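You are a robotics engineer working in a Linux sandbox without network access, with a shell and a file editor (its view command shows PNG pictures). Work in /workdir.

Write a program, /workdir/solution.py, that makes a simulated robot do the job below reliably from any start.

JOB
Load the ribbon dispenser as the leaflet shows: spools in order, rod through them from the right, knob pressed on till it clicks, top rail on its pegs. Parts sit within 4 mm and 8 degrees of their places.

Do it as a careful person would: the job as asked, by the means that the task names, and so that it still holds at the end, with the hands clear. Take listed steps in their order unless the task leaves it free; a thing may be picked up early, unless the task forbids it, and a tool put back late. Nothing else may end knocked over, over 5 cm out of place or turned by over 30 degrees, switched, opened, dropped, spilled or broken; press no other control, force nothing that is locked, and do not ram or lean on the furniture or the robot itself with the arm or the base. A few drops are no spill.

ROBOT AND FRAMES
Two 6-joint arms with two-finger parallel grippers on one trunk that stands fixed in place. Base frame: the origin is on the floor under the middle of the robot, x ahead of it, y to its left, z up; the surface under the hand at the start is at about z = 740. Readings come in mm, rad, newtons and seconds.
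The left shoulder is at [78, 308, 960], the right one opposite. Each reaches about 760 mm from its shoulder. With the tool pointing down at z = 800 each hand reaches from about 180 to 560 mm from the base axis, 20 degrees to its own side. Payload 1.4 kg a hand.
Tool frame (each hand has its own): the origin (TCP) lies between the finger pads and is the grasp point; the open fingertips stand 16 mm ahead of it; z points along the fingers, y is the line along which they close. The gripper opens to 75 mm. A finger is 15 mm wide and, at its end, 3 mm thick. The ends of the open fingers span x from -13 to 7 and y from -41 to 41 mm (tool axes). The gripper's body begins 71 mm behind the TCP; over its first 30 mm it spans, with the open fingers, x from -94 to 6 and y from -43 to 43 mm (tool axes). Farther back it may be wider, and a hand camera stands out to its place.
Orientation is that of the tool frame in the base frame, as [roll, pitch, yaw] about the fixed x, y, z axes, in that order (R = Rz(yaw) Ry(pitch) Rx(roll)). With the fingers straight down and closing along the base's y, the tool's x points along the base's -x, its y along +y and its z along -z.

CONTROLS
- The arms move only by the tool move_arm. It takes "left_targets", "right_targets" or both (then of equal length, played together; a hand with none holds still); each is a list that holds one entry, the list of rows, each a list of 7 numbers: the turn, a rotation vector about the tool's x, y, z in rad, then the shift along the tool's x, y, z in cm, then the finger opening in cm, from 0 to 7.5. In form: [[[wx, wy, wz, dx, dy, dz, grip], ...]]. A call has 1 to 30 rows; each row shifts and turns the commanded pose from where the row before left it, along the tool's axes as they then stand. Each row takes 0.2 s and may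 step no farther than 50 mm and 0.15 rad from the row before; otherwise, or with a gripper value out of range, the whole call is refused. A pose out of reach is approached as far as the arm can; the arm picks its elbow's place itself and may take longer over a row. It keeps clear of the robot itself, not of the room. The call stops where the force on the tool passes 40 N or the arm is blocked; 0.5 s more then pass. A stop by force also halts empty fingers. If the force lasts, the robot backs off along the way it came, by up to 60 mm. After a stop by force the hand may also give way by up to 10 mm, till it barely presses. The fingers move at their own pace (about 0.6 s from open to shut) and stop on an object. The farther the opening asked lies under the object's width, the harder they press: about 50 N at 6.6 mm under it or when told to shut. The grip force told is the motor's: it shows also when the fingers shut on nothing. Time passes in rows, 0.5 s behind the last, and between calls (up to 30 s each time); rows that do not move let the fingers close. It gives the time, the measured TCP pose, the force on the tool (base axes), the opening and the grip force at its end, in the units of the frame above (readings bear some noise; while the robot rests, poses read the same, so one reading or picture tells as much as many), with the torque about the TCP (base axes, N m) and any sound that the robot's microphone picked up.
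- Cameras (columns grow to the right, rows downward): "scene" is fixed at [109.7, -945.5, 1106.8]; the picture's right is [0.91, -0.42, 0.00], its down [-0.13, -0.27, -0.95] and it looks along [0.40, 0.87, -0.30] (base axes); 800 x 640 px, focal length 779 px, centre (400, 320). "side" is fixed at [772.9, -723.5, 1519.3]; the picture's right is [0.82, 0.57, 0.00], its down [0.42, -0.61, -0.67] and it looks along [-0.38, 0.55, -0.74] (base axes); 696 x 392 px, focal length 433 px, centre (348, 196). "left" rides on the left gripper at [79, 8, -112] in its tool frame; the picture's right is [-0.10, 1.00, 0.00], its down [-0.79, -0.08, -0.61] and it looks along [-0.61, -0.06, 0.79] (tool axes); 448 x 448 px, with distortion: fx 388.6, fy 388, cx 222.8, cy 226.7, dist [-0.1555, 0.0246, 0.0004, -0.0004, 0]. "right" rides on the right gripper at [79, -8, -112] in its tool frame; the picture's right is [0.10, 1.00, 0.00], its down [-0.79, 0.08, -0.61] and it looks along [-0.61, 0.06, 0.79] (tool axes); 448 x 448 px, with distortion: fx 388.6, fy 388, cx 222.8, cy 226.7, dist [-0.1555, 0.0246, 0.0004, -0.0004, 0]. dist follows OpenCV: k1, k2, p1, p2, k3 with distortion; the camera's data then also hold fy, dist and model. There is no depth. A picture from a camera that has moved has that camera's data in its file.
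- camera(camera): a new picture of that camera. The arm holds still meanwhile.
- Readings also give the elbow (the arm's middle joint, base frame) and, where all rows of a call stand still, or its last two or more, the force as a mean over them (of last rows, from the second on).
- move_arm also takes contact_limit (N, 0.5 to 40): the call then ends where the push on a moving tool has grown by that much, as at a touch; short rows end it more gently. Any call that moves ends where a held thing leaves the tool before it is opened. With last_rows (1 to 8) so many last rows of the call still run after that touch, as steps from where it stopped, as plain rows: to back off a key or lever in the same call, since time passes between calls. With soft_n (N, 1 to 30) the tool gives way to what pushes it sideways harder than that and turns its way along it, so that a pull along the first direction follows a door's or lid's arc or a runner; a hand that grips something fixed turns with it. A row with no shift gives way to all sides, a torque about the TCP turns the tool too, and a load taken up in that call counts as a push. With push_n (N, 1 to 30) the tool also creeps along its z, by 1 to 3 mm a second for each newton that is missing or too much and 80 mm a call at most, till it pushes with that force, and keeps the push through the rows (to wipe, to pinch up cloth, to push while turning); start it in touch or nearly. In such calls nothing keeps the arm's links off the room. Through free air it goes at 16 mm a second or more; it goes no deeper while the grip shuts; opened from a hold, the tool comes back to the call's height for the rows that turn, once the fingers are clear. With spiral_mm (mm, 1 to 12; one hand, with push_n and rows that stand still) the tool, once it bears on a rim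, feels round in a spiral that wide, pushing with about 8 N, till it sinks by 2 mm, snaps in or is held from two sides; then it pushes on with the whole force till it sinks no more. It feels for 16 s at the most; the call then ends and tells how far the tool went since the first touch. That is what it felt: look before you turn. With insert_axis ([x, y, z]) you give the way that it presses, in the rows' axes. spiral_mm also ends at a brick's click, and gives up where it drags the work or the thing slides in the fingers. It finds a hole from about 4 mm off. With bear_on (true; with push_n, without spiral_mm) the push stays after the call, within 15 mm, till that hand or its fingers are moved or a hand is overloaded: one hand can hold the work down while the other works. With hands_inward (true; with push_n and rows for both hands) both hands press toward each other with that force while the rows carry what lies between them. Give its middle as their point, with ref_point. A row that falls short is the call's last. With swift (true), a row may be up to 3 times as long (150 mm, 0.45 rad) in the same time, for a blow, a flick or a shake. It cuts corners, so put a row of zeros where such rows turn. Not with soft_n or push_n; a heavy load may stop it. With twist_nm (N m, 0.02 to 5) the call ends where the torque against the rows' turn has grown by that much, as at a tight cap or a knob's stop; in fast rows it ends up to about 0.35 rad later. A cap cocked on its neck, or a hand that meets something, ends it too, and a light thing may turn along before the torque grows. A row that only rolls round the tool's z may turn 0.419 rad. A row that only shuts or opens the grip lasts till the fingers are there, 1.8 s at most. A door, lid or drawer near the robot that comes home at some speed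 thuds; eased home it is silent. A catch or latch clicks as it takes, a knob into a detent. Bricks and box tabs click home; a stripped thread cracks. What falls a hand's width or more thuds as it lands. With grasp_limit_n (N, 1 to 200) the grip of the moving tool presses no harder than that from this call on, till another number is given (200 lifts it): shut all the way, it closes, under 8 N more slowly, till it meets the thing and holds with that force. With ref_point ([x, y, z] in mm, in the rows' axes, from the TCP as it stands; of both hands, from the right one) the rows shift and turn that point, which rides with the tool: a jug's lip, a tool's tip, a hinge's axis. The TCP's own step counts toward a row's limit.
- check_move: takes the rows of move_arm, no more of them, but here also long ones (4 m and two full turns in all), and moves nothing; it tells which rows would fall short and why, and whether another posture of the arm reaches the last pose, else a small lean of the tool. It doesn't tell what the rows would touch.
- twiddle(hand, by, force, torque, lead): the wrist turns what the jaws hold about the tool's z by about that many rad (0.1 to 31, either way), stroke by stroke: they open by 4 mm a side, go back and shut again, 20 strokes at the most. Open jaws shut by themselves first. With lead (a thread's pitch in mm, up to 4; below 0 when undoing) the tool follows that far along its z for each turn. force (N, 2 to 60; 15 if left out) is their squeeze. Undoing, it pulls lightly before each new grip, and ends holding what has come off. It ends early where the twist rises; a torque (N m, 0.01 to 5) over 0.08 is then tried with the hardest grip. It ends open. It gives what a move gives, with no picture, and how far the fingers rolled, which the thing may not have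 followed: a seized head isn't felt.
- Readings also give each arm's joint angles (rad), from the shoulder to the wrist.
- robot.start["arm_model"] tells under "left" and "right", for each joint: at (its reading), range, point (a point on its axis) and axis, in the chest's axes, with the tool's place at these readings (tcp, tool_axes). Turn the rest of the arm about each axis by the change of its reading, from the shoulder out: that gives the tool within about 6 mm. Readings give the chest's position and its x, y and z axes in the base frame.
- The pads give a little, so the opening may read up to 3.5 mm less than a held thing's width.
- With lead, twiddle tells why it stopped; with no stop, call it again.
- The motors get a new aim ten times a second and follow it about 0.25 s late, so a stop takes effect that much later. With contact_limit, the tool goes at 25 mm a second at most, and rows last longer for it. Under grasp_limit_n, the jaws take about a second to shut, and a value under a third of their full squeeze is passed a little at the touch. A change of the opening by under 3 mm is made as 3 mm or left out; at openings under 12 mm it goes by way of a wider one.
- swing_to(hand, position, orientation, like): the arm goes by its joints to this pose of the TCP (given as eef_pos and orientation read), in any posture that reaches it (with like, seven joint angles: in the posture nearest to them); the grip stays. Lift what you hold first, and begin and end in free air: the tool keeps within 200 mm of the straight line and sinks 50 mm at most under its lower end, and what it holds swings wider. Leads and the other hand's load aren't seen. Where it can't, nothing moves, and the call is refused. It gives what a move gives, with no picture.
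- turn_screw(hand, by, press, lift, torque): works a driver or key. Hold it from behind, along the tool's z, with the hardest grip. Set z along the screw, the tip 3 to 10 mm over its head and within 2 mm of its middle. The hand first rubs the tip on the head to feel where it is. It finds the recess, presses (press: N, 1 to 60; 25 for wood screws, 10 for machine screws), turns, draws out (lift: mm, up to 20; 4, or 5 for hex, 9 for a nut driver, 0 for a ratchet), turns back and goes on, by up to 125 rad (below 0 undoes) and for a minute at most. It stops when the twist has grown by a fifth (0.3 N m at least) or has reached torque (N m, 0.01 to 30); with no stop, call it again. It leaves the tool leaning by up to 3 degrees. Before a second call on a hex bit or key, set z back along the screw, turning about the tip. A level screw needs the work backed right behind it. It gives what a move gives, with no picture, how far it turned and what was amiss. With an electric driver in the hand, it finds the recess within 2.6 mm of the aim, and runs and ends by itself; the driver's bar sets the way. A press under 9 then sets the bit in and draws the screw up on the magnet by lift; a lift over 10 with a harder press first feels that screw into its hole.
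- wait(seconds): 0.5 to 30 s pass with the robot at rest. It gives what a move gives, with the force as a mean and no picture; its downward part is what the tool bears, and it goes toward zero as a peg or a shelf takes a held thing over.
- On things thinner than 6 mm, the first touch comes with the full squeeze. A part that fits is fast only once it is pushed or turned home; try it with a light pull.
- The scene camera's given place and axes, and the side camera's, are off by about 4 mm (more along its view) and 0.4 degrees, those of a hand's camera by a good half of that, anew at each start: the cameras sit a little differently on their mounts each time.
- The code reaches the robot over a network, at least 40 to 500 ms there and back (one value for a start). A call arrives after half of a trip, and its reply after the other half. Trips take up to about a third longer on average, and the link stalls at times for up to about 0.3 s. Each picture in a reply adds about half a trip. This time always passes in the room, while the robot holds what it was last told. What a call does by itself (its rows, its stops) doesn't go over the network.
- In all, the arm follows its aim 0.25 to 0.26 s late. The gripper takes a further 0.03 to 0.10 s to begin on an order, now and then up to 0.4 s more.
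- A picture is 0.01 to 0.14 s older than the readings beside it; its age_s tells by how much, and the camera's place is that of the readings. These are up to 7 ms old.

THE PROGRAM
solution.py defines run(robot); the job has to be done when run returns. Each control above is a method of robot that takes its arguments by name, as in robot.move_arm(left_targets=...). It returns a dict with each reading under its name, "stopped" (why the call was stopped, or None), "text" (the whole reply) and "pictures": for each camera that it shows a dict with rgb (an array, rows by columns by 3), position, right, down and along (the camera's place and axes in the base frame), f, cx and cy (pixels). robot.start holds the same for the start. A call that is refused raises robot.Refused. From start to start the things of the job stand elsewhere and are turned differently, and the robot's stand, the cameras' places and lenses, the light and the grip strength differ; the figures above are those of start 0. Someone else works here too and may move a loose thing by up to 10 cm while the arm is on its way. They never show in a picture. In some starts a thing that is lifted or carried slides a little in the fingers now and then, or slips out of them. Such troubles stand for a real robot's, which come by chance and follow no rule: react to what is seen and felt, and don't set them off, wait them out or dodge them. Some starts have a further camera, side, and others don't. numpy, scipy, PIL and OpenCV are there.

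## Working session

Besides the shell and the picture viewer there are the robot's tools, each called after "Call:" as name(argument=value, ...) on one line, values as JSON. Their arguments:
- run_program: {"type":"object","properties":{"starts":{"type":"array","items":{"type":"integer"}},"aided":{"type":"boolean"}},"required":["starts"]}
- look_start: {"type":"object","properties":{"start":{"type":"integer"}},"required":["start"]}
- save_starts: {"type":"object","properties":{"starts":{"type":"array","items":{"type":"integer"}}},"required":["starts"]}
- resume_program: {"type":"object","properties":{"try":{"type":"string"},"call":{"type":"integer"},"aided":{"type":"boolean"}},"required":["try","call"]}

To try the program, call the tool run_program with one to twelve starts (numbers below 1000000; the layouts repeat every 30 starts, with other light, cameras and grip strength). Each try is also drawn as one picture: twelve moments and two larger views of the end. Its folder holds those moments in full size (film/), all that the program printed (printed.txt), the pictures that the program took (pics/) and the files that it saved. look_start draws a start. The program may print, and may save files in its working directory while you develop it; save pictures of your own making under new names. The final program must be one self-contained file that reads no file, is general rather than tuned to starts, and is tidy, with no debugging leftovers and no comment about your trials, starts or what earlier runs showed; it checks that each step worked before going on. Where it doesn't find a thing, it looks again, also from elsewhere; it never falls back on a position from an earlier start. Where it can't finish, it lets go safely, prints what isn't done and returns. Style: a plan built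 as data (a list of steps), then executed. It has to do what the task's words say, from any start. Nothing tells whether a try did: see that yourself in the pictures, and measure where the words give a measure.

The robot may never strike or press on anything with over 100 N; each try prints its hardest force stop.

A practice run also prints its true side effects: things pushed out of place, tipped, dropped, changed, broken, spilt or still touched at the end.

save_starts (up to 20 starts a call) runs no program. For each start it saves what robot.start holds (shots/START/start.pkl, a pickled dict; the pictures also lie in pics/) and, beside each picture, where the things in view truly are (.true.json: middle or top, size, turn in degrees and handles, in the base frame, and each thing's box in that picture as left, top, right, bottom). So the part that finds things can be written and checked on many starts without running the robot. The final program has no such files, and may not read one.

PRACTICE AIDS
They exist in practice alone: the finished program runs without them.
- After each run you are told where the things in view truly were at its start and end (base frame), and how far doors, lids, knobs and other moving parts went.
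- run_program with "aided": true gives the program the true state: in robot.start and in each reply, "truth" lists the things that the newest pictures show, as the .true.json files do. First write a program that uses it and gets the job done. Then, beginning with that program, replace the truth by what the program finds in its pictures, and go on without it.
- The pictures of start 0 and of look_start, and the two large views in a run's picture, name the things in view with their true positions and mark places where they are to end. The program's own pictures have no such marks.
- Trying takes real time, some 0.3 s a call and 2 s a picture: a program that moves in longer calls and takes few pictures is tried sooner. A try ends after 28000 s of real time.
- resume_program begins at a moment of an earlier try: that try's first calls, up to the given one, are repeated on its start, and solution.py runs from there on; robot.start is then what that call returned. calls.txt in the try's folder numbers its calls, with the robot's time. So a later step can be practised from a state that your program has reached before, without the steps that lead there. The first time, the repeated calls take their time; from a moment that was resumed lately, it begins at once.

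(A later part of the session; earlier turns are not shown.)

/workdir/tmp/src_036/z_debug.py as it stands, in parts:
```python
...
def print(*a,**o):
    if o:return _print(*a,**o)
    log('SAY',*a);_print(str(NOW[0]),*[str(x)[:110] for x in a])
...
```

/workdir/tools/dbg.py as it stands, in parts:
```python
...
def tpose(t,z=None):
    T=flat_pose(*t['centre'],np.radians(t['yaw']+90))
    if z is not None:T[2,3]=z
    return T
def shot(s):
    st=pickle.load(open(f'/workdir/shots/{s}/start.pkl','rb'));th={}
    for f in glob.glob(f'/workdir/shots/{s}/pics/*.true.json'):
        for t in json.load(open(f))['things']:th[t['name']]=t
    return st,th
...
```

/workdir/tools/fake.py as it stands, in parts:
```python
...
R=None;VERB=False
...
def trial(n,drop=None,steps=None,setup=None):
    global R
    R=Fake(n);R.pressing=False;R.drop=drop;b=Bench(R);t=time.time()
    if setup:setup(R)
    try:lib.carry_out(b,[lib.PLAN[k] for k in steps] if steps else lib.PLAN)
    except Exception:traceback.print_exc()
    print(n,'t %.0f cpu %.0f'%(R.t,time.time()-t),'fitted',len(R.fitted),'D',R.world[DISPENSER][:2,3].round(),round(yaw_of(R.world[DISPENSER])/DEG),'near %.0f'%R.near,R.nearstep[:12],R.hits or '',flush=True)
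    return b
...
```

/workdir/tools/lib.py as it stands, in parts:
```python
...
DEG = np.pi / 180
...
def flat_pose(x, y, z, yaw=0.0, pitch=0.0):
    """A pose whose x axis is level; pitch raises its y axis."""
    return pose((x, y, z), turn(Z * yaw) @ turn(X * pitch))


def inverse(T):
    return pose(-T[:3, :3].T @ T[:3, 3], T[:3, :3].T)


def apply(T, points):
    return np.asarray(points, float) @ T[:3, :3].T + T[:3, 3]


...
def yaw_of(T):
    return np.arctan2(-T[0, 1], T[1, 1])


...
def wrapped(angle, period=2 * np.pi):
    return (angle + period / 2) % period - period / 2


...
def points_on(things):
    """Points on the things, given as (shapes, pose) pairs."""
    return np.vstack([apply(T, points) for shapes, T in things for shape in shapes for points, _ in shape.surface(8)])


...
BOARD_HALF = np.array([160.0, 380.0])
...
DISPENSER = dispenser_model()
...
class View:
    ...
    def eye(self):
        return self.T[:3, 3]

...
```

```bash
cd /workdir && grep -l "left the tool" runs/*/printed.txt | while read f; do echo "$f: $(grep -c 'left the tool' $f)"; grep 'left the tool' $f | cut -c1-170; done | tail -120
```

```text
runs/022_start0/printed.txt: 1
put the rail on its pegs: the move was stopped: stopped in row 7 (right hand): the held thing left the tool; the commanded pose is now the measured one
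runs/025_start33/printed.txt: 1
69 turn the dispenser to face the robot: stopped in row 15 (right hand): the held thing left the tool; the comman
runs/025_start34/printed.txt: 1
188 load the white spool: stopped in row 7 (left hand): the held thing left the tool; the commanded pose is now th
runs/026_start39/printed.txt: 1
327 put the rail on its pegs: stopped in row 13 (right hand): the held thing left the tool; the commanded pose is 
runs/027_start49/printed.txt: 1
273 put the rail on its pegs: stopped in row 5 (right hand): the held thing left the tool; the commanded pose is n
runs/028_start56/printed.txt: 1
72 load the red spool: stopped in row 6 (left hand): the held thing left the tool; the commanded pose is now the 
runs/028_start60/printed.txt: 1
56 turn the dispenser to face the robot: stopped in row 6 (right hand): the held thing left the tool; the command
runs/028_start61/printed.txt: 1
36 turn the dispenser to face the robot: stopped in row 6 (right hand): the held thing left the tool; the command
runs/031_start67/printed.txt: 1
292 press the knob on: stopped in row 14 (left hand): the held thing left the tool; the commanded pose is now the 
runs/031_start70/printed.txt: 2
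40 turn the dispenser to face the robot: stopped in row 29 (right hand): the held thing left the tool; the comman
130 load the pink spool: stopped in row 8 (left hand): the held thing left the tool; the commanded pose is now the
runs/033_start99/printed.txt: 2
101 load the pink spool: stopped in row 8 (left hand): the held thing left the tool; the commanded pose is now the
240 load the blue spool: stopped in row 12 (left hand): the held thing left the tool; the commanded pose is now th
runs/034_start1028/printed.txt: 2
56 turn the dispenser to face the robot: stopped in row 5 (right hand): the held thing left the tool; the command
202 load the white spool: stopped in row 6 (left hand): the held thing left the tool; the commanded pose is now th
runs/035_start1037/printed.txt: 1
38 turn the dispenser to face the robot: stopped in row 17 (right hand): the held thing left the tool; the comman
runs/035_start1053/printed.txt: 1
59 load the red spool: stopped in row 6 (left hand): the held thing left the tool; the commanded pose is now the 
runs/035_start1066/printed.txt: 2
196 load the blue spool: stopped in row 6 (left hand): the held thing left the tool; the commanded pose is now the
410 put the rail on its pegs: stopped in row 5 (right hand): the held thing left the tool; the commanded pose is n
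runs/036_start2012/printed.txt: 1
237 press the knob on: stopped in row 13 (left hand): the held thing left the tool; the commanded pose is now the 
runs/036_start2015/printed.txt: 1
38 turn the dispenser to face the robot: stopped in row 6 (right hand): the held thing left the tool; the command
runs/036_start2026/printed.txt: 2
55 turn the dispenser to face the robot: stopped in row 4 (right hand): the held thing left the tool; the command
296 press the knob on: stopped in row 16 (left hand): the held thing left the tool; the commanded pose is now the 
runs/036_start2035/printed.txt: 1
37 turn the dispenser to face the robot: stopped in row 5 (right hand): the held thing left the tool; the command
runs/036_start2039/printed.txt: 2
36 turn the dispenser to face the robot: stopped in row 6 (right hand): the held thing left the tool; the command
183 load the green spool: stopped in row 15 (left hand): the held thing left the tool; the commanded pose is now t
runs/038_start3004/printed.txt: 1
37 turn the dispenser to face the robot: stopped in row 6 (right hand): the held thing left the tool; the command
runs/038_start3006/printed.txt: 1
55 turn the dispenser to face the robot: stopped in row 6 (right hand): the held thing left the tool; the command
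runs/038_start3012/printed.txt: 1
55 load the red spool: stopped in row 6 (left hand): the held thing left the tool; the commanded pose is now the 
runs/039_start4042/printed.txt: 1
load the pink spool: stopped in row 9 (left hand): the held thing left the tool; the commanded pose is now the measured one
runs/039_start4044/printed.txt: 1
load the white spool: stopped in row 7 (left hand): the held thing left the tool; the commanded pose is now the measured one
runs/039_start4049/printed.txt: 1
press the knob on: stopped in row 6 (left hand): the held thing left the tool; the commanded pose is now the measured one
```

```bash
cd /workdir && ls runs/039_start4049 runs/039_start4049/film; ls runs/039_start4049/pics | grep png | tail -30 | tr '\n' ' '; cat tools/dbg.py; cat tools/dev.sh tools/build.sh; cat shots/29/pics/000_scene.true.json | head -c 2500
```

```text
runs/039_start4049:
calls.txt
film
film.png
pics
printed.txt
solution.py

runs/039_start4049/film:
00_0s.png
01_43s.png
02_120s.png
03_175s.png
04_260s.png
05_367s.png
06_506s.png
07_671s.png
08_917s.png
09_1041s.png
10_1166s.png
11_1257s.png
420_left.png 422_right.png 423_scene.png 426_left.png 428_right.png 431_left.png 433_right.png 436_left.png 438_right.png 441_left.png 443_right.png 444_scene.png 454_left.png 456_right.png 459_left.png 461_right.png 465_left.png 467_right.png 470_left.png 472_right.png 473_scene.png 476_left.png 478_right.png 481_left.png 483_right.png 486_left.png 488_right.png 491_left.png 493_right.png 494_scene.png from lib import *
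import pickle,json,glob,sys,time
np.set_printoptions(precision=2,suppress=True,linewidth=170)
def draw(v,things,sc=2,col=(0,255,0),gamma=1):
    im=cv2.resize((255*(v.rgb[:,:,::-1]/255)**gamma).astype('u1'),None,fx=sc,fy=sc,interpolation=cv2.INTER_CUBIC)
    for m,T in things:
        P=np.vstack([p for s in m.shapes if s.drawn for p,_ in s.edges(apply(inverse(T),v.eye),m.spacing*.7)]);P=apply(T,P);P=P[~hidden(P,v.eye,[(a.shapes,b) for a,b in things])]
        uv,ok=v.project(P)
        for u in uv[ok]: cv2.circle(im,(int((u[0]+.5)*sc),int((u[1]+.5)*sc)),1 if sc>1.5 else 0,col,-1)
    return im
def tile(ims,cols,out='/workdir/tmp/a.png'):
    h=max(i.shape[0] for i in ims);w=max(i.shape[1] for i in ims);M=np.zeros((-(-len(ims)//cols)*h,cols*w,3),'u1')
    for k,i in enumerate(ims): r,c=divmod(k,cols);M[r*h:r*h+i.shape[0],c*w:c*w+i.shape[1]]=i
    cv2.imwrite(out,M)
def read_pose(r,h): return pose(r[h+'_eef_pos'],Rotation.from_euler('xyz',r[h+'_orientation']).as_matrix())
def tpose(t,z=None):
    T=flat_pose(*t['centre'],np.radians(t['yaw']+90))
    if z is not None:T[2,3]=z
    return T
def shot(s):
    st=pickle.load(open(f'/workdir/shots/{s}/start.pkl','rb'));th={}
    for f in glob.glob(f'/workdir/shots/{s}/pics/*.true.json'):
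        for t in json.load(open(f))['things']:th[t['name']]=t
    return st,th
U=np.array([1,1,1,57.3,57.3,57.3])
def load(run,k):
    v=View.__new__(View);v.__dict__=pickle.load(open(f'/workdir/runs/{run}/v{k:03d}.pkl','rb'));v.rgb=v.rgb.astype('f4');return v
def truth(run):
    th={t['name']:t for t in pickle.load(open(f'/workdir/runs/{run}/truth.pkl','rb'))};B=tpose(th['grey project board'],746)
    return {k:inverse(B)@tpose(t,746 if k=='ribbon dispenser' else None) for k,t in th.items()}
def fits(run):
    out=[]
    with open(f'/workdir/runs/{run}/fits.pkl','rb') as f:
        while True:
            try:out.append(pickle.load(f))
            except EOFError:return out
def show(run,ks,cols=4,sc=1,gamma=1):
    F=fits(run);M={m.name:m for m in PARTS};ims=[]
    for k in ks:
        v=load(run,k);th={n:T for n,vs,T,_,_ in F if k in vs};im=draw(v,[(M[n],T) for n,T in th.items()],sc,gamma=gamma)
        if v.tag=='scene':im=cv2.resize(im,None,fx=.56,fy=.56,interpolation=cv2.INTER_AREA)
        else:im=np.ascontiguousarray(im[::-1,::-1])
        cv2.putText(im,str(k),(4,18),0,.6,(0,255,255),2);ims.append(im)
    tile(ims,cols)
import lib,io
def bench_at(run,k):
    class Up(pickle.Unpickler):
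        def persistent_load(s,i):return None if i=='robot' else getattr(lib,i[2:]) if i[0]=='c' else {m.name:m for m in PARTS}[i[2:]]
    return Up(open(f'/workdir/runs/{run}/c{k}.pkl','rb')).load()
#!/bin/bash
# dev.sh [RUN STEP] [extra.py]: debug build, optionally resuming at a checkpoint
cd /workdir; : > tmp/resume.py
if [ -d "runs/$1" ] && [ -n "$1" ]; then python3 - "$1" "$2" <<'PY'
import sys,base64,zlib
r,k=sys.argv[1:];n=int(open(f'runs/{r}/c{k}.txt').read())
open('tmp/resume.py','w').write('RESUME=(%s,%d,%r)\n'%(k,n,base64.b64encode(zlib.compress(open(f'runs/{r}/c{k}.pkl','rb').read()))))
print('resume',r,'call',n)
PY
shift; shift; fi
tools/build.sh src/z_debug.py tmp/resume.py "$@"
#!/bin/bash
# usage: build.sh [extra files]  -> /workdir/solution.py and /workdir/tools/lib.py
cd /workdir; cat src/[a-e]_*.py > tools/lib.py; cat tools/lib.py "$@" > solution.py; python3 -m py_compile solution.py
{"time_s": 0.0, "things": [{"name": "ribbon dispenser", "centre": [348.0, -54.0, 789.0], "size": [190.0, 80.0, 87.0], "yaw": 162.0, "tilt": 0, "foot_top_z": [746.0, 833.0], "box": [211, 319, 403, 417]}, {"name": "red satin spool", "centre": [509.0, 220.0, 774.0], "size": [50.0, 50.0, 22.0], "yaw": -166.0, "tilt": 90, "foot_top_z": [749.0, 799.0], "box": [351, 266, 387, 305]}, {"name": "black satin spool", "centre": [422.0, 160.0, 774.0], "size": [50.0, 50.0, 22.0], "yaw": -166.0, "tilt": 90, "foot_top_z": [749.0, 799.0], "box": [299, 285, 342, 328]}, {"name": "pink satin spool", "centre": [514.0, 108.0, 774.0], "size": [50.0, 50.0, 22.0], "yaw": -166.0, "tilt": 90, "foot_top_z": [749.0, 799.0], "box": [381, 289, 425, 332]}, {"name": "green satin spool", "centre": [507.0, 275.0, 774.0], "size": [50.0, 50.0, 22.0], "yaw": -166.0, "tilt": 90, "foot_top_z": [749.0, 799.0], "box":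 [337, 257, 373, 294]}, {"name": "white satin spool", "centre": [419.0, 216.0, 774.0], "size": [50.0, 50.0, 22.0], "yaw": -166.0, "tilt": 90, "foot_top_z": [749.0, 799.0], "box": [287, 274, 325, 313]}, {"name": "blue satin spool", "centre": [511.0, 164.0, 774.0], "size": [50.0, 50.0, 22.0], "yaw": -166.0, "tilt": 90, "foot_top_z": [749.0, 799.0], "box": [365, 277, 404, 318]}, {"name": "spool rod", "centre": [545.0, -298.0, 766.0], "size": [22.0, 22.0, 220.0], "yaw": -177.0, "tilt": 90, "foot_top_z": [755.0, 777.0], "box": [536, 404, 701, 531]}, {"name": "red top rail", "centre": [336.0, -307.0, 757.0], "size": [196.0, 28.0, 9.0], "yaw": -88.0, "tilt": 0, "foot_top_z": [753.0, 762.0], "box": [323, 453, 447, 596]}, {"name": "red end knob", "centre": [323.0, 133.0, 763.0], "size": [22.0, 22.0, 20.0], "yaw": -86.0, "tilt": 90, "foot_top_z": [752.0, 774.0], "box": [237, 320, 258, 341]}, {"name": "grey project board", "centre": [426.0, -63.0, 753.0], "size": [760.0, 320.0, 27.0], "yaw": -88.0, "tilt": 0, "foot_top_z": [740.0, 767.0], "box": [171, 287, 768, 640]}, {"name": "yellow satin spool", "centre": [417.0, 272.0, 774.0], "size": [50.0, 50.0, 22.0], "yaw": -166.0, "tilt": 90, "foot_top_z": [749.0, 799.0], "box": [276, 263, 312, 300]}]}
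```

```bash
cd /workdir && cat src/z_debug.py; cat tmp/stage.py; cat tools/fake.py; cat tools/fake_drop.py
```

```text
import pickle,traceback,base64,zlib,io,time
np.set_printoptions(precision=2,suppress=True,linewidth=170)
U=np.array([1,1,1,57.3,57.3,57.3])
SAVED=[];NOW=[0,0];RESUME=None
def log(*a):
    with open('log.txt','a') as f: print('%d/%.0f'%tuple(NOW),*[('%.2f'%x if isinstance(x,float) else x) for x in a],file=f)
class Proxy:
    def __init__(s,r):s.r=r;s.start=r.start;s.Refused=r.Refused
    def __getattr__(s,n):
        def f(**k):
            NOW[0]+=1;r=getattr(s.r,n)(**k);NOW[1]=r.get('time',NOW[1]);note_truth(r)
            if n!='camera':
                for l in r['text'].split('\n'):
                    if not l.startswith(('stops so far','time','left_','right_','chest','head pan','left joints','right joints')):log('  TEXT',l)
                if r.get('stopped'):log('  STOPPED',r['stopped'])
            return r
        return f
def keep(v,tag=''):
    pickle.dump(dict(v.__dict__,maps={},rgb=v.rgb.astype('u1'),tag=tag,fits=None),open('v%03d.pkl'%len(SAVED),'wb'));v.k=len(SAVED);SAVED.append(tag)
_read=Arm.read
def read(self,r):_read(self,r);self.force=np.array(r[self.name+'_force'])
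Arm.read=read
_pfg=pose_from_grid
def pose_from_grid(v,c):
    r=_pfg(v,c);v.on_grid=r is not None;return r
_look=Arm.look
def look(self):
    b=self.T;t=self.told;v=_look(self);v.hand=self.T;v.opening=self.opening;v.mount=self.mount;keep(v,self.name)
    log(' look',v.k,self.name,v.on_grid,(gap(b,self.T)*U).round(1),'creep %.1f'%norm(gap(t,self.told)[:3]),'at',self.T[:3,3].round(),'grip',self.opening);return v
Arm.look=look
_scene=Bench.scene
def scene(self):
    v=_scene(self);keep(v,'scene');log(' scene',v.k);return v
Bench.scene=scene
_measure=measure;DEPTH=[0]
def record(m,views,f):
    with open('fits.pkl','ab') as o:pickle.dump((m.name,[v.k for v in views],f.T,f.support,f.merit),o)
def measure(m,views,guess,*a,**o):
    f=_measure(m,views,guess,*a,**o)
    if not DEPTH[0]:log('  fit',m.name,(gap(guess,f.T)*U).round(1),'sup',f.support,'merit',float(f.merit),'n',f.points);record(m,views,f)
    return f
_find=find
def find(m,views,*a,**o):
    DEPTH[0]+=1;f=_find(m,views,*a,**o);DEPTH[0]-=1
    log('  FIND',m.name,f.T[:3,3].round(1),'yaw',float(yaw_of(f.T)/DEG),'pitch',float(np.arcsin(f.T[2,1])/DEG),'sup',f.support,'merit',float(f.merit));record(m,views,f);return f
_tinit=Trouble.__init__
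def tinit(self,*a):_tinit(self,*a);self.logged=False
Trouble.__init__=tinit
CLASSES={c.__name__:c for c in(Bench,Arm,Chain,Calibration,Grasp)}
class Pk(pickle.Pickler):
    def persistent_id(s,o):
        if isinstance(o,Proxy):return 'robot'
        if isinstance(o,Model):return 'm:'+o.name
        if isinstance(o,type) and o.__name__ in CLASSES:return 'c:'+o.__name__
def unpk(b,robot):
    class Up(pickle.Unpickler):
        def persistent_load(s,i):return robot if i=='robot' else CLASSES[i[2:]] if i[0]=='c' else {m.name:m for m in PARTS}[i[2:]]
    return Up(io.BytesIO(b)).load()
def checkpoint(bench,k):
    with open('c%d.pkl'%k,'wb') as f:Pk(f).dump(bench)
    open('c%d.txt'%k,'w').write(str(NOW[0]))
_attempt=attempt
_ease=Arm.ease
_play=play
def play(aims):
    t=_play(aims)
    with open('moves.txt','a') as f:
        for a in aims:print(NOW[0],a.name,len(aims[a]),(gap(a.calibration.forward(a.goal)[0],a.T)*U).round(1),'F',a.force,file=f)
    return t
def ease(self,*ts,**o):
    _ease(self,*ts,**o);target=ts[-1];a=len(ts)
    with open('ease.txt','a') as f:print(NOW[0],self.name,a,o,(gap(target,self.T)*U).round(1),'q',((self.joints-self.goal)/DEG).round(2),'bias',(self.bias/DEG).round(2),file=f)
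Arm.ease=ease
def attempt(bench,step):
    k=PLAN.index(step);checkpoint(bench,k);log('STEP',k,step.name,'real %.0f'%(time.time()-T0));return _attempt(bench,step)
_print=print
def print(*a,**o):
    if o:return _print(*a,**o)
    log('SAY',*a);_print(str(NOW[0]),*[str(x)[:110] for x in a])
_in=in_dispenser
def in_dispenser(b,arm,y=0.0):
    p=_in(b,arm,y);log('  at',arm.held and arm.held.name,y,p,arm.force);return p
def _wrap(name):
    f=globals()[name]
    def g(*a,**o):
        log(' >',name,*[x.name for x in a if hasattr(x,'name')]);return f(*a,**o)
    globals()[name]=g
for _n in('lay_ready','free_hands','grip','put_down','recover','carry_plan'):_wrap(_n)
_run=run;T0=time.time()
def run(robot):
    robot=Proxy(robot)
    if RESUME is None:_run(robot)
    else:
        k,NOW[0],data=RESUME;bench=unpk(zlib.decompress(base64.b64decode(data)),robot);carry_out(bench,PLAN[k:])
    log('END real %.0f'%(time.time()-T0))
TRUE={}
def note_truth(r):
    for t in r.get('truth') or []:
        TRUE[t['name']]=t
        pickle.dump((NOW[0],t),open('truths.pkl','ab'))

import random
STAGE={}
_sgrip=grip
def grip(bench,arm,model,grasp):
    _sgrip(bench,arm,model,grasp)
    if 'plan' not in STAGE:
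        rng=random.Random(str(bench.board[:2,3].round(3)))
        def when(top):return rng.randint(4,30) if rng.random()<.65 else rng.randint(30,top)
        STAGE['plan']={ROD:when(260),rng.choice([KNOB,RAIL]):when(110),SPOOLS[rng.choice(ORDER)]:when(80)}
        log('STAGED',{m.name:k for m,k in STAGE['plan'].items()})
    arm.slip=STAGE['plan'].pop(model,None)
_scall=call
def call(rows,**o):
    for arm in rows:
        if arm.held and not o and getattr(arm,'slip',None) is not None:
            n=len(rows[arm]);k=arm.slip
            if k>=n:arm.slip-=n;continue
            arm.slip=None;wide=min(arm.opening+7,75)/10
            part={a:[list(x) for x in (r+[[0]*6+[r[-1][6]]]*3)[:min(k+3,30)]] for a,r in rows.items()}
            for x in part[arm][min(k,27):]:x[6]=wide
            name=arm.held.name;where=(arm.T@arm.in_hand)[:3,3]
            try:
                _scall(part);_scall({arm:[[0]*6+[wide]]*3});_scall({arm:[[0]*7]*2})
            except Trouble:pass
            for a in rows:a.aim_anew()
            raise Trouble('STAGED slip of %s, hand at %s, opening %.0f'%(name,arm.T[:3,3].round(),arm.opening))
    return _scall(rows,**o)
"""kinematic mock: fake.py layouts... [drop=part,x,y,yaw,rest] [rand=seed]"""
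import lib
from dbg import *
import traceback
NAMES={'ribbon dispenser':DISPENSER,'spool rod':ROD,'red top rail':RAIL,'red end knob':KNOB,**{c+' satin spool':m for c,m in SPOOLS.items()}}
class Refused(Exception):pass
class V:
    def __init__(s,T):s.T=T;s.eye=T[:3,3]
class Fake:
    Refused=Refused
    def __init__(s,n):
        s.start,th=shot(n);s.B=tpose(th['grey project board'],746);s.world={}
        for k,m in NAMES.items():
            p=apply(inverse(s.B),th[k]['centre'])
            s.world[m]=flat_pose(p[0],p[1],0,np.radians(th[k]['yaw']-th['grey project board']['yaw'])) if m is DISPENSER else flat_pose(*p)
        s.home=dict(s.world);s.cmd={h:read_pose(s.start,h) for h in('left','right')};s.q={h:np.array(s.start[h+'_joint angles']) for h in s.cmd}
        s.open={h:75. for h in s.cmd};s.held={};s.t=0;s.hits={};s.fitted={};s.drop=None;s.step='';s.near=999;s.calls=0
    def reply(s,stopped=None,text=''):
        r={'stopped':stopped,'text':text}
        for h,T in s.cmd.items():r.update({h+'_eef_pos':T[:3,3],h+'_orientation':Rotation.from_matrix(T[:3,:3]).as_euler('xyz'),h+'_joint angles':s.q[h],h+'_force':[0,0,0],h+'_elbow':[0,0,0],h+'_grip_width':s.open[h]})
        return r
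    def hand(s,h):a=s.arms[h];return a.calibration.forward(s.q[h][a.chain.used])[0]
    def wait(s,**k):return s.reply()
    def swing_to(s,**k):return s.reply()
    def move_arm(s,**k):
        s.calls+=1;text=''
        for i in range(len(next(v for n,v in k.items() if 'targ' in n)[0])):
            s.t+=.2
            for h,a in s.arms.items():
                if h+'_targets' not in k:continue
                r=np.array(k[h+'_targets'][0][i]);assert norm(r[3:6])<=5 and norm(r[:3])<=.15 and 0<=r[6]<=7.5
                s.cmd[h]=s.cmd[h]@pose(r[3:6]*10,turn(r[:3]))
                q=solve_joints(a.chain.forward,s.cmd[h],s.q[h][a.chain.used],a.chain.range)
                if q is None:text+='out of reach\n'
                else:s.q[h][a.chain.used]=q
                T=s.hand(h)
                c=apply(s.cmd[h],HAND_HULL);m=(c[:,0]-np.select([c[:,2]<862,abs(abs(c[:,1])-300)<75],[165,112],50)).min()
                if m<0:s.hits[(s.step,h,'BODY')]=min(round(m),s.hits.get((s.step,h,'BODY'),0))
                if r[6]==0 and h not in s.held and s.open[h]>0:
                    m=min(s.world,key=lambda m:np.linalg.norm(apply(s.world[m],(0,-99,0) if m is ROD else (0,0,20) if m is DISPENSER else 0*Z)-apply(T,10*Z)))
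                    s.held[h]=(m,inverse(T)@s.world[m]);s.held[h][1][1,3]=0;s.open[h]=57 if m is DISPENSER else {ROD:21,KNOB:21,RAIL:28}.get(m,49);s.z0=T[2,3]
                elif r[6]>0:
                    if h in s.held:
                        m=s.held.pop(h)[0];W=s.world[m];p=apply(inverse(s.world[DISPENSER]),W[:3,3])
                        if m is DISPENSER:s.world[m]=flat_pose(*W[:2,3],0,yaw_of(W))
                        elif abs(p[0])<5 and abs(p[1])<112 and p[2]>30:
                            y={ROD:-5.5,KNOB:102.5,RAIL:0}.get(m,round((p[1]-13.5)/27)*27+13.5);s.fitted[m]=pose((0,y,78.5 if m is RAIL else 40.6));s.world[m]=s.world[DISPENSER]@s.fitted[m]
                        else:s.world[m]=flat_pose(*W[:2,3],m.rests[0][0] if distance(W,s.home[m])<6 else m.rests[1][0],np.arctan2(-W[0,1],W[1,1]))
                    s.open[h]=r[6]*10
                if h=='right' and s.open[h]==6 and KNOB in s.fitted:
                    y=apply(inverse(s.world[DISPENSER])@T,(6.3,0,11))
                    if y[2]<50 and y[1]+110>s.fitted[ROD][1,3]:
                        for m,o in((ROD,110),(KNOB,218)):s.fitted[m][1,3]=y[1]+o;s.world[m]=s.world[DISPENSER]@s.fitted[m]
                if s.pressing:text+='heard: snap\n'*(i==0);continue
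                skip=[]
                if h in s.held:
                    m,ih=s.held[h];s.world[m]=T@ih;skip=[m]
                    if m is DISPENSER:
                        for p,L in s.fitted.items():s.world[p]=s.world[m]@L
                        skip+=list(s.fitted)
                    elif s.drop and s.drop[0] is m and T[2,3]>s.z0+40:
                        s.world[m]=s.drop[1];s.drop=None;del s.held[h];s.open[h]=0;return s.reply('left the tool')
                    pts=apply(s.world[m],m.surface[0])
                    for o,W in s.world.items():
                        if o in skip or (o is DISPENSER and abs(apply(inverse(W),s.world[m][:3,3])[0])<6) or (m is ROD and o in s.fitted) or (m is KNOB and o is ROD):continue
                        if inside(pts,o,W):s.hits[(s.step,'held '+m.name,o.name)]=1
                if i%2==0:
                    pts=apply(T,hand_points(s.open[h]+2))
                    if pts[:,2].min()<-2.5:s.hits[(s.step,h,'board')]=round(pts[:,2].min())
                    for o,W in s.world.items():
                        if o not in skip and inside(pts,o,W):s.hits[(s.step,h,o.name)]=s.hits.get((s.step,h,o.name),0)+1
            if i%3==0 and not s.pressing:
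                P=[apply(s.hand(h),np.vstack([hand_points(75)[::3],[(-45,0,-z) for z in(100,150,200)]])) for h in s.cmd];d=cKDTree(P[0]).query(P[1])[0].min()
                if d<s.near:s.near=d;s.nearstep=s.step
        return s.reply(text=text)
def inside(p,o,W):
    if np.linalg.norm(p-W[:3,3],axis=1).min()>125:return False
    p=apply(inverse(W),p)
    for sh in o.shapes:
        if isinstance(sh,Box):
            if ((p>np.add(sh.low,1.5))&(p<np.add(sh.high,-1.5))).all(1).any():return True
        elif sh.length>4:
            d=np.roll(p-sh.centre,-sh.axis,1)
            if ((abs(d[:,0])<sh.length/2-1.5)&(np.hypot(d[:,1],d[:,2])<sh.radius-1.5)).any():return True
    return False
R=None;VERB=False
def f_measure(m,views,guess,*a,**o):
    W=R.world[m]
    if distance(W,guess)>15:return Fit(guess,0,0)
    ax=W[:3,1]*(np.sign(W[:3,1]@guess[:3,1]) if m.turn_span==np.pi else 1)
    return Fit(pose(W[:3,3],turn(np.cross(guess[:3,1],ax))@guess[:3,:3]),1,100,1) if ax@guess[:3,1]>.9 else Fit(guess,0,0)
def f_find(m,views,rests,mid,half,others=()):
    return Fit(R.world[m],1,100,1) if (abs(R.world[m][:2,3]-mid)<half).all() else Fit(np.eye(4),0,0)
def bearings(b):
    b.board=R.B;b.left,b.right=b.arms=[Arm(R,h,R.B) for h in('left','right')];R.arms={a.name:a for a in b.arms}
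    for a in b.arms:a.calibration.state[3]=0
_sq=lib.squeeze_together
def sq(b):R.pressing=True;r=_sq(b);R.pressing=False;return r
_att=lib.attempt
def att(b,st):R.step=st.name;return _att(b,st)
lib.measure=f_measure;lib.find=f_find;lib.camera_mount=lambda *a:None;lib.log=lambda *a:VERB and print(*a);lib.U=U;lib.FRICTION=np.zeros(6)
lib.Arm.look=lambda s:V(s.T@s.mount);lib.Bench.scene=lambda s:None;lib.squeeze_together=sq;lib.attempt=att
lib.label_shows=lambda v,D:apply(inverse(R.world[DISPENSER]),v.eye)[0]<0
lib.hole_shows=lambda v,F:apply(inverse(R.world[KNOB]),F[:3,3])[1]<0
lib.ribbon_shows=lambda *a:False;lib.PLAN[0].action=bearings;lib.Arm.count_cells=lambda *a:None
def trial(n,drop=None,steps=None,setup=None):
    global R
    R=Fake(n);R.pressing=False;R.drop=drop;b=Bench(R);t=time.time()
    if setup:setup(R)
    try:lib.carry_out(b,[lib.PLAN[k] for k in steps] if steps else lib.PLAN)
    except Exception:traceback.print_exc()
    print(n,'t %.0f cpu %.0f'%(R.t,time.time()-t),'fitted',len(R.fitted),'D',R.world[DISPENSER][:2,3].round(),round(yaw_of(R.world[DISPENSER])/DEG),'near %.0f'%R.near,R.nearstep[:12],R.hits or '',flush=True)
    return b
if __name__=='__main__':
    for n in sys.argv[1:]:trial(int(n))
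import fake,lib
from fake import *
rng=np.random.default_rng(int(sys.argv[1]))
for it in range(int(sys.argv[2])):
    n=int(rng.integers(30));m=[SPOOLS[ORDER[rng.integers(6)]],SPOOLS[ORDER[rng.integers(6)]],ROD,KNOB,RAIL][it%5]
    F=Fake(n);h,p=m.rests[1+rng.integers(len(m.rests)-1)]
    if p==90:p*=rng.choice([-1,1])
    things=[(o.shapes,W) for o,W in F.world.items() if o is not m and o is not DISPENSER]+[(o.holder,flat_pose(*W[:2,3],0)) for o,W in F.world.items()]
    b=Bench(F);fake.R=F;fake.bearings(b);b.places=dict(F.world);b.homes=dict(F.world)
    things+=[(DISPENSER.shapes,F.world[DISPENSER] if workable(b,F.world[DISPENSER]) else work_place(b))];tree=cKDTree(points_on(things))
    while True:
        T=flat_pose(*(F.world[m][:2,3]+rng.normal(size=2)*55),h,rng.uniform(-np.pi,np.pi)*(1 if m.rolls and m is not ROD else .3),p*DEG);P=apply(T,points_on([(m.shapes,np.eye(4))]))
        if tree.query(P)[0].min()>4 and (abs(T[:2,3])<BOARD_HALF).all():break
    print(m.name,T[:3,3].round(),'yaw %.0f pitch %d'%(yaw_of(T)/DEG,p),end=' :: ');lib.say=lambda *a:print('|',*[x[-60:] for x in a],end=' ') if 'left the tool' not in a[0] else 0
    trial(n,(m,T))
```

View /workdir/runs/039_start4049/pics/494_scene.png

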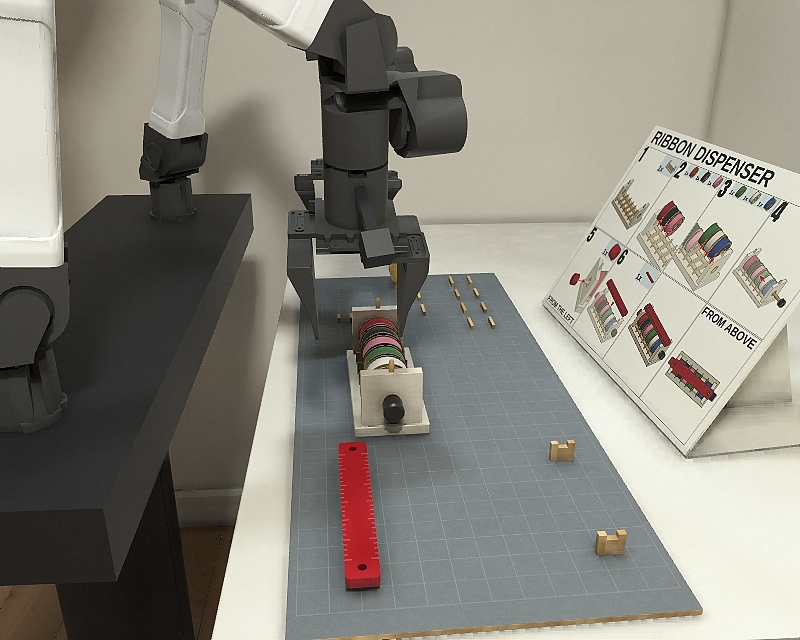

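View /workdir/runs/039_start4049/film/11_1257s.png

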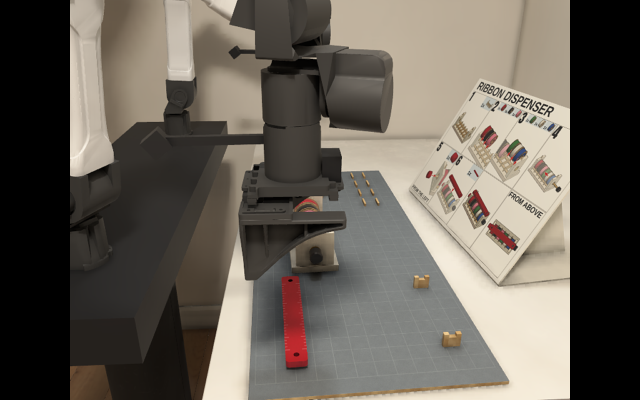

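```bash
cd /workdir/tools && cat > /tmp/l1.py <<'E'
from dbg import *
for n in range(30):
    st,th=shot(n);B=th['grey project board'];D=th['ribbon dispenser'];T=tpose(B,746);d=apply(inverse(T),D['centre'])
    m=st['arm_model']['left'];sc=st['pictures']['scene']
    print(n,'board',B['centre'][:2],'yaw',B['yaw']+90,'D',d[:2].round(),round(wrapped(np.radians(D['yaw']-B['yaw']))/DEG),'chest',np.round(st['chest position']),'sh',np.round(m['point'][0]),'scene',np.round(sc['position']),round(sc['f']),'side' in st['pictures'])
E
PYTHONPATH=.:$PYTHONPATH python3 /tmp/l1.py
```

```text
0 board [403.0, -173.0] yaw 0.0 D [ 30. -23.] 176 chest [ -0.   0. 960.] sh [ 60. 300. -41.] scene [ 110. -946. 1107.] 779 True
1 board [376.0, -144.0] yaw -1.0 D [-29. -23.] -179 chest [  0.   0. 960.] sh [ 60. 300. -41.] scene [  54. -912. 1140.] 788 True
2 board [361.0, -99.0] yaw -1.0 D [ 49. -16.] 7 chest [  0.  -0. 960.] sh [ 60. 300. -41.] scene [ -62. -819. 1169.] 798 True
3 board [485.0, -10.0] yaw 2.0 D [-43. -20.] 85 chest [ -0.  -0. 960.] sh [ 60. 300. -41.] scene [ 288. -844. 1092.] 815 True
4 board [386.0, -50.0] yaw 1.0 D [55. 13.] -145 chest [  0.   0. 960.] sh [ 60. 300. -41.] scene [ 111. -826. 1163.] 765 True
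5 board [386.0, -151.0] yaw 0.0 D [75. -3.] 126 chest [  0.  -0. 960.] sh [ 60. 300. -41.] scene [ -54. -835. 1238.] 801 True
6 board [388.0, -53.0] yaw 2.0 D [-53.  14.] -148 chest [  0.   0. 960.] sh [ 60. 300. -41.] scene [ 202. -857. 1237.] 771 True
7 board [438.0, -144.0] yaw -2.0 D [-16.  13.] 148 chest [  0.   0. 960.] sh [ 60. 300. -41.] scene [ -52. -844. 1135.] 879 True
8 board [491.0, -27.0] yaw 1.0 D [-29. -33.] -99 chest [  0.  -0. 960.] sh [ 60. 300. -41.] scene [   3. -704. 1222.] 835 True
9 board [428.0, -209.0] yaw 1.0 D [ 40. -12.] -82 chest [ -0.  -0. 960.] sh [ 60. 300. -41.] scene [-156. -810. 1240.] 749 True
10 board [412.0, -41.0] yaw 1.0 D [ 19. -15.] -74 chest [ -0.   0. 960.] sh [ 60. 300. -41.] scene [  60. -787. 1073.] 794 True
11 board [433.0, -15.0] yaw 0.0 D [69. -2.] 82 chest [ -0.  -0. 960.] sh [ 60. 300. -41.] scene [ -37. -670. 1220.] 775 True
12 board [475.0, -47.0] yaw -2.0 D [ 46. -15.] 70 chest [ -0.   0. 960.] sh [ 60. 300. -41.] scene [ 321. -862. 1179.] 772 True
13 board [448.0, -185.0] yaw 1.0 D [-78.   0.] 82 chest [ -0.   0. 960.] sh [ 60. 300. -41.] scene [ 287. -970. 1262.] 752 True
14 board [375.0, -56.0] yaw 1.0 D [62.  7.] -12 chest [  0.   0. 960.] sh [ 60. 300. -41.] scene [ 776. -741. 1259.] 741 True
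15 board [384.0, -10.0] yaw -1.0 D [-62.  -2.] -110 chest [ -0.   0. 960.] sh [ 60. 300. -41.] scene [  57. -754. 1247.] 774 True
16 board [408.0, -194.0] yaw -1.0 D [-73. -34.] -115 chest [  0.  -0. 960.] sh [ 60. 300. -41.] scene [ -12. -924. 1251.] 879 True
17 board [377.0, -23.0] yaw -3.0 D [ 61. -13.] 135 chest [  0.  -0. 960.] sh [ 60. 300. -41.] scene [  -24. -1150.  1118.] 879 True
18 board [377.0, -115.0] yaw -2.0 D [-55.  -7.] 166 chest [ -0.  -0. 960.] sh [ 60. 300. -41.] scene [ -70. -809. 1305.] 801 True
19 board [380.0, -105.0] yaw 0.0 D [-29.   1.] 34 chest [ -0.   0. 960.] sh [ 60. 300. -41.] scene [  49. -884. 1142.] 879 True
20 board [380.0, -152.0] yaw -3.0 D [ 40. -42.] -68 chest [  0.   0. 960.] sh [ 60. 300. -41.] scene [-121. -814. 1176.] 789 True
21 board [472.0, -9.0] yaw 0.0 D [ -1. -44.] -19 chest [  0.   0. 960.] sh [ 60. 300. -41.] scene [ -29. -699. 1160.] 753 True
22 board [391.0, -132.0] yaw -1.0 D [43. 19.] -132 chest [  0.   0. 960.] sh [ 60. 300. -41.] scene [  64. -907. 1158.] 791 True
23 board [312.0, -49.0] yaw 1.0 D [ 36. -98.] 4 chest [ -0.   0. 960.] sh [ 60. 300. -41.] scene [ 501. -816. 1264.] 762 True
24 board [478.0, -38.0] yaw -3.0 D [-23. -65.] -103 chest [  0.   0. 960.] sh [ 60. 300. -41.] scene [  88. -802. 1084.] 833 True
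25 board [380.0, -122.0] yaw -2.0 D [ 75. -12.] 158 chest [ -0.  -0. 960.] sh [ 60. 300. -41.] scene [ -332. -1079.  1188.] 879 True
26 board [365.0, -83.0] yaw 2.0 D [ 34. -82.] 173 chest [  0.  -0. 960.] sh [ 60. 300. -41.] scene [ -136. -1131.  1232.] 879 True
27 board [377.0, -129.0] yaw -1.0 D [-54. -20.] -30 chest [ -0.  -0. 960.] sh [ 60. 300. -41.] scene [ -41. -827. 1228.] 797 True
28 board [386.0, -59.0] yaw 1.0 D [-63. -20.] -157 chest [ -0.   0. 960.] sh [ 60. 300. -41.] scene [ -70. -789. 1197.] 831 True
29 board [426.0, -63.0] yaw 2.0 D [-78.  12.] -110 chest [  0.  -0. 960.] sh [ 60. 300. -41.] scene [ 144. -870. 1126.] 879 True
```

```bash
cd /workdir/tools && cat > fake_layouts.py <<'E'
"""fake_layouts.py seed count [xlo xhi]: mock runs on invented layouts"""
import fake,lib
from fake import *
rng=np.random.default_rng(int(sys.argv[1]));lo,hi=(float(sys.argv[3]),float(sys.argv[4])) if len(sys.argv)>3 else (305,500)
def setup(R):
    R.B=flat_pose(rng.uniform(lo,hi),rng.uniform(-220,0),746,rng.uniform(-3,3)*DEG)
    things=[(o.shapes,W) for o,W in R.world.items() if o is not DISPENSER];tree=cKDTree(points_on(things)[:,:2])
    while True:
        D=flat_pose(rng.uniform(-80,80),rng.uniform(-100,20),0,rng.uniform(-np.pi,np.pi));P=apply(D,points_on([(DISPENSER.shapes,np.eye(4))]))[:,:2]
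        if tree.query(P)[0].min()>12 and (abs(P)<BOARD_HALF).all():break
    R.world[DISPENSER]=D;R.home=dict(R.world)
    print('B',R.B[:2,3].round(),'%.1f'%(yaw_of(R.B)/DEG),'D0',D[:2,3].round(),round(yaw_of(D)/DEG),end=' :: ')
for it in range(int(sys.argv[2])):trial(int(rng.integers(30)),setup=setup)
E
cd /workdir && tools/build.sh && cd tools && (OMP_NUM_THREADS=1 timeout 560 python3 fake_layouts.py 1 35 > /tmp/fl1.txt 2>&1 & OMP_NUM_THREADS=1 timeout 560 python3 fake_layouts.py 2 35 > /tmp/fl2.txt 2>&1; wait); cat /tmp/fl1.txt /tmp/fl2.txt | cut -c1-230
```

```text
B [ 490. -188.] 2.7 D0 [-30. -49.] 118 :: push the rod through: the rod doesn't come to lie right
push the rod through: the rod doesn't come to lie right
push the rod through: the rod doesn't come to lie right
push the rod through: the rod doesn't come to lie right
push the rod through: the rod doesn't come to lie right
Not done: push the rod through; press the knob on; centre the rod; put the rail on its pegs; check the whole
14 t 972 cpu 54 fitted 6 D [-100.   60.] 0 near 85 push the rod 
B [385. -99.] -2.8 D0 [ 41. -35.] -61 :: 15 t 524 cpu 11 fitted 9 D [-10.  15.] 0 near 49 push the rod {('find the parts', 'right', 'BODY'): -1}
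B [ 364. -120.] -2.2 D0 [-16. -76.] -86 :: 13 t 545 cpu 13 fitted 9 D [ 5. 30.] 0 near 49 push the rod 
B [ 451. -158.] -0.1 D0 [  7. -67.] -122 :: 23 t 555 cpu 14 fitted 9 D [-85.  60.] 0 near 49 push the rod 
B [ 406. -195.] 0.7 D0 [ 44. -26.] 150 :: 9 t 557 cpu 14 fitted 9 D [-25.  75.] 0 near 49 push the rod 
B [ 313. -104.] -0.2 D0 [ 15. -69.] 122 :: 29 t 584 cpu 21 fitted 9 D [35. 15.] 0 near 49 push the rod 
B [405. -54.] -2.1 D0 [ 51. -18.] 103 :: 17 t 527 cpu 11 fitted 9 D [-25. -30.] 0 near 49 push the rod 
B [342. -43.] -1.9 D0 [ 60. -43.] -81 :: 15 t 574 cpu 16 fitted 9 D [ 35. -45.] 0 near 49 push the rod 
B [431. -62.] 2.0 D0 [-35. -74.] 50 :: 27 t 523 cpu 11 fitted 9 D [-55. -15.] 0 near 49 push the rod 
B [462.  -8.] -2.1 D0 [-3.  7.] -28 :: 0 t 543 cpu 11 fitted 9 D [-25. -30.] 0 near 49 push the rod 
B [310. -72.] 2.5 D0 [52.  6.] 58 :: 17 t 575 cpu 21 fitted 9 D [ 35. -15.] 0 near 49 push the rod 
B [353. -51.] -1.7 D0 [ 53. -92.] 117 :: 17 t 540 cpu 12 fitted 9 D [ 20. -45.] 0 near 49 push the rod 
B [ 378. -150.] 1.1 D0 [-38. -49.] -142 :: 13 t 549 cpu 14 fitted 9 D [-10.  60.] 0 near 49 push the rod 
B [ 428. -136.] 1.4 D0 [ 25. -48.] 132 :: 4 t 534 cpu 12 fitted 9 D [-55.  45.] 0 near 49 push the rod 
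B [ 463. -145.] 0.3 D0 [-49.  20.] -92 :: 9 t 556 cpu 13 fitted 9 D [-100.   60.] 0 near 49 push the rod 
B [ 355. -204.] -1.5 D0 [ 42. -16.] -134 :: 18 t 543 cpu 13 fitted 9 D [-10.  75.] 0 near 49 push the rod 
B [387. -74.] -0.3 D0 [14.  1.] 82 :: 3 t 524 cpu 11 fitted 9 D [-10. -15.] 0 near 49 push the rod 
B [ 376. -121.] -0.8 D0 [-30. -62.] 28 :: 11 t 520 cpu 11 fitted 9 D [-10.  30.] 0 near 49 push the rod 
B [456. -46.] 1.6 D0 [16. 10.] 68 :: 4 t 526 cpu 11 fitted 9 D [-85. -15.] 0 near 49 push the rod 
B [ 403. -203.] -0.1 D0 [ 46. -65.] 97 :: 29 t 520 cpu 12 fitted 9 D [-70.  60.] 0 near 49 push the rod 
B [334.  -8.] -0.6 D0 [-33.   2.] -135 :: 23 t 580 cpu 17 fitted 9 D [ 35. -45.] 0 near 49 push the rod 
B [ 448. -179.] -0.6 D0 [-43.   1.] -40 :: 15 t 530 cpu 11 fitted 9 D [-85.  60.] 0 near 49 push the rod 
B [427. -67.] 0.1 D0 [-48.  19.] 93 :: 29 t 525 cpu 11 fitted 9 D [-55. -15.] 0 near 49 push the rod 
B [375. -79.] -0.7 D0 [-19. -40.] -174 :: 29 t 556 cpu 13 fitted 9 D [-10. -15.] 0 near 49 push the rod 
B [ 494. -157.] 1.5 D0 [-38.   2.] 38 :: push the rod through: the rod doesn't come to lie right
push the rod through: the rod doesn't come to lie right
push the rod through: the rod doesn't come to lie right
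push the rod through: the rod doesn't come to lie right
push the rod through: the rod doesn't come to lie right
Not done: push the rod through; press the knob on; centre the rod; put the rail on its pegs; check the whole
5 t 945 cpu 40 fitted 6 D [-100.   60.] 0 near 85 push the rod 
B [462. -81.] -0.8 D0 [ 42. -97.] -19 :: 14 t 532 cpu 11 fitted 9 D [-85. -15.] 0 near 49 push the rod 
B [ 398. -192.] -1.7 D0 [ 10. -53.] 105 :: 13 t 520 cpu 12 fitted 9 D [-25.  75.] 0 near 49 push the rod 
B [423. -31.] 1.4 D0 [ 16. -65.] 102 :: 11 t 527 cpu 11 fitted 9 D [-25. -30.] 0 near 49 push the rod 
B [320.  -8.] 0.2 D0 [ 44. -36.] 40 :: 23 t 548 cpu 13 fitted 9 D [ 35. -45.] 0 near 49 push the rod 
B [ 312. -179.] 1.0 D0 [ 11. -81.] 163 :: 7 t 607 cpu 21 fitted 9 D [ 5. 45.] 0 near 49 push the rod 
B [ 405. -188.] 1.3 D0 [-36. -84.] -163 :: 24 t 549 cpu 15 fitted 9 D [-25.  75.] 0 near 49 push the rod 
B [ 339. -178.] 0.2 D0 [-8. 15.] 163 :: 4 t 554 cpu 15 fitted 9 D [-10.  75.] 0 near 49 push the rod {('find the parts', 'right', 'BODY'): -15}
B [436. -34.] 2.6 D0 [-38. -65.] -145 :: 6 t 556 cpu 14 fitted 9 D [-70. -15.] 0 near 49 push the rod 
B [449. -77.] 0.6 D0 [-6.  6.] -66 :: 23 t 531 cpu 11 fitted 9 D [-85. -15.] 0 near 49 push the rod 
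B [ 466. -206.] -2.4 D0 [-62. -44.] -147 :: 19 t 557 cpu 28 fitted 9 D [-100.   60.] 0 near 49 push the rod 
B [363. -41.] -2.4 D0 [ 16. -13.] -112 :: 25 t 551 cpu 14 fitted 9 D [  5. -45.] 0 near 49 push the rod 
B [ 316. -160.] 0.9 D0 [ 10. -82.] -24 :: 7 t 568 cpu 22 fitted 9 D [35. 30.] 0 near 49 push the rod 
B [387. -81.] 2.8 D0 [-25. -39.] 141 :: 20 t 536 cpu 12 fitted 9 D [-25. -15.] 0 near 49 push the rod 
B [ 456. -150.] 2.5 D0 [ -5. -17.] -141 :: 20 t 556 cpu 14 fitted 9 D [-85.  60.] 0 near 49 push the rod 
B [344. -25.] 1.1 D0 [ 56. -23.] -34 :: 14 t 526 cpu 12 fitted 9 D [ 20. -45.] 0 near 49 push the rod 
B [406. -89.] 2.2 D0 [-10.   7.] 41 :: 3 t 521 cpu 12 fitted 9 D [-40.  -0.] 0 near 49 push the rod 
B [402. -68.] -1.0 D0 [  4. -74.] -144 :: 2 t 555 cpu 14 fitted 9 D [-25. -30.] 0 near 49 push the rod 
B [313. -66.] -0.3 D0 [64.  0.] -41 :: 24 t 575 cpu 21 fitted 9 D [ 35. -30.] 0 near 49 push the rod 
B [420. -52.] -0.6 D0 [-49. -79.] -115 :: 20 t 555 cpu 13 fitted 9 D [-55. -15.] 0 near 49 push the rod 
B [ 423. -195.] -2.9 D0 [ 53. -88.] -18 :: 29 t 527 cpu 12 fitted 9 D [-70.  60.] 0 near 49 push the rod 
B [ 426. -109.] 2.6 D0 [ 40. -31.] 42 :: 16 t 520 cpu 11 fitted 9 D [-55.  15.] 0 near 49 push the rod 
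B [404.  -8.] -1.6 D0 [ 30. -33.] -165 :: 14 t 558 cpu 13 fitted 9 D [-10. -45.] 0 near 49 push the rod 
B [486. -47.] -2.9 D0 [ -9. -62.] -162 :: 23 t 566 cpu 14 fitted 9 D [-100.  -15.] 0 near 49 push the rod 
B [ 381. -139.] 0.1 D0 [-10. -64.] 41 :: 8 t 517 cpu 11 fitted 9 D [-10.  45.] 0 near 49 push the rod 
B [482.  -8.] -2.6 D0 [-47. -32.] 97 :: 0 t 529 cpu 12 fitted 9 D [-25. -30.] 0 near 49 push the rod 
B [ 317. -179.] -0.3 D0 [27.  8.] 132 :: 8 t 554 cpu 16 fitted 9 D [-10.  75.] 0 near 49 push the rod 
B [315.  -5.] 0.7 D0 [-66. -69.] 43 :: 7 t 575 cpu 22 fitted 9 D [ 35. -45.] 0 near 49 push the rod 
B [ 380. -122.] 1.8 D0 [ 52. -34.] 105 :: 23 t 521 cpu 11 fitted 9 D [-10.  30.] 0 near 49 push the rod 
B [495. -87.] 2.8 D0 [-73.   6.] 21 :: 14 t 522 cpu 12 fitted 9 D [-100.    0.] 0 near 49 push the rod 
B [ 444. -178.] 0.3 D0 [-39. -44.] 115 :: 12 t 539 cpu 13 fitted 9 D [-70.  60.] 0 near 49 push the rod 
B [494. -12.] -1.5 D0 [ 23. -57.] 71 :: 16 t 528 cpu 12 fitted 9 D [-55. -15.] 0 near 49 push the rod 
B [ 322. -117.] 0.5 D0 [ 20. -17.] 141 :: 3 t 558 cpu 15 fitted 9 D [35. 30.] 0 near 49 push the rod {('find the parts', 'right', 'BODY'): -27}
B [ 335. -134.] 0.4 D0 [-12. -65.] 54 :: 21 t 519 cpu 11 fitted 9 D [35. 30.] 0 near 49 push the rod {('find the parts', 'right', 'BODY'): -20}
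B [ 491. -186.] 0.1 D0 [ 28. -41.] 149 :: push the rod through: the rod doesn't come to lie right
push the rod through: the rod doesn't come to lie right
push the rod through: the rod doesn't come to lie right
push the rod through: the rod doesn't come to lie right
push the rod through: the rod doesn't come to lie right
Not done: push the rod through; press the knob on; centre the rod; put the rail on its pegs; check the whole
7 t 992 cpu 55 fitted 6 D [-100.   60.] 0 near 85 push the rod 
B [ 477. -195.] -1.8 D0 [-69.  -0.] 167 :: 6 t 559 cpu 32 fitted 9 D [-100.   60.] 0 near 49 push the rod 
B [308. -46.] 1.4 D0 [-42. -91.] 88 :: 22 t 579 cpu 22 fitted 9 D [ 35. -45.] 0 near 49 push the rod 
B [ 441. -158.] -0.1 D0 [ 63. -71.] -11 :: 19 t 526 cpu 10 fitted 9 D [-70.  60.] 0 near 49 push the rod 
B [ 374. -178.] -0.2 D0 [-51.  -4.] 41 :: 1 t 514 cpu 10 fitted 9 D [-10.  75.] 0 near 49 push the rod 
B [ 495. -144.] 1.0 D0 [ 37. -68.] -176 :: 27 t 560 cpu 12 fitted 9 D [-100.   60.] 0 near 49 push the rod 
B [479. -10.] -2.0 D0 [-55. -48.] 35 :: 8 t 525 cpu 12 fitted 9 D [-25. -30.] 0 near 49 push the rod 
B [493.  -3.] -1.5 D0 [ 16. -48.] -97 :: 24 t 553 cpu 23 fitted 9 D [-100.  -15.] 8 near 49 centre the r 
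B [ 318. -183.] -0.8 D0 [ 20. -41.] -92 :: 29 t 569 cpu 19 fitted 9 D [-10.  75.] 0 near 49 push the rod 
B [388. -75.] 2.6 D0 [-23. -23.] -101 :: 16 t 550 cpu 14 fitted 9 D [-25. -15.] 0 near 49 push the rod 
B [488. -84.] -2.0 D0 [-39. -81.] -116 :: 15 t 559 cpu 13 fitted 9 D [-100.  -15.] 0 near 49 push the rod 
B [ 465. -119.] -1.3 D0 [-13. -68.] 84 :: 25 t 524 cpu 11 fitted 9 D [-100.   30.] 0 near 49 push the rod 
```

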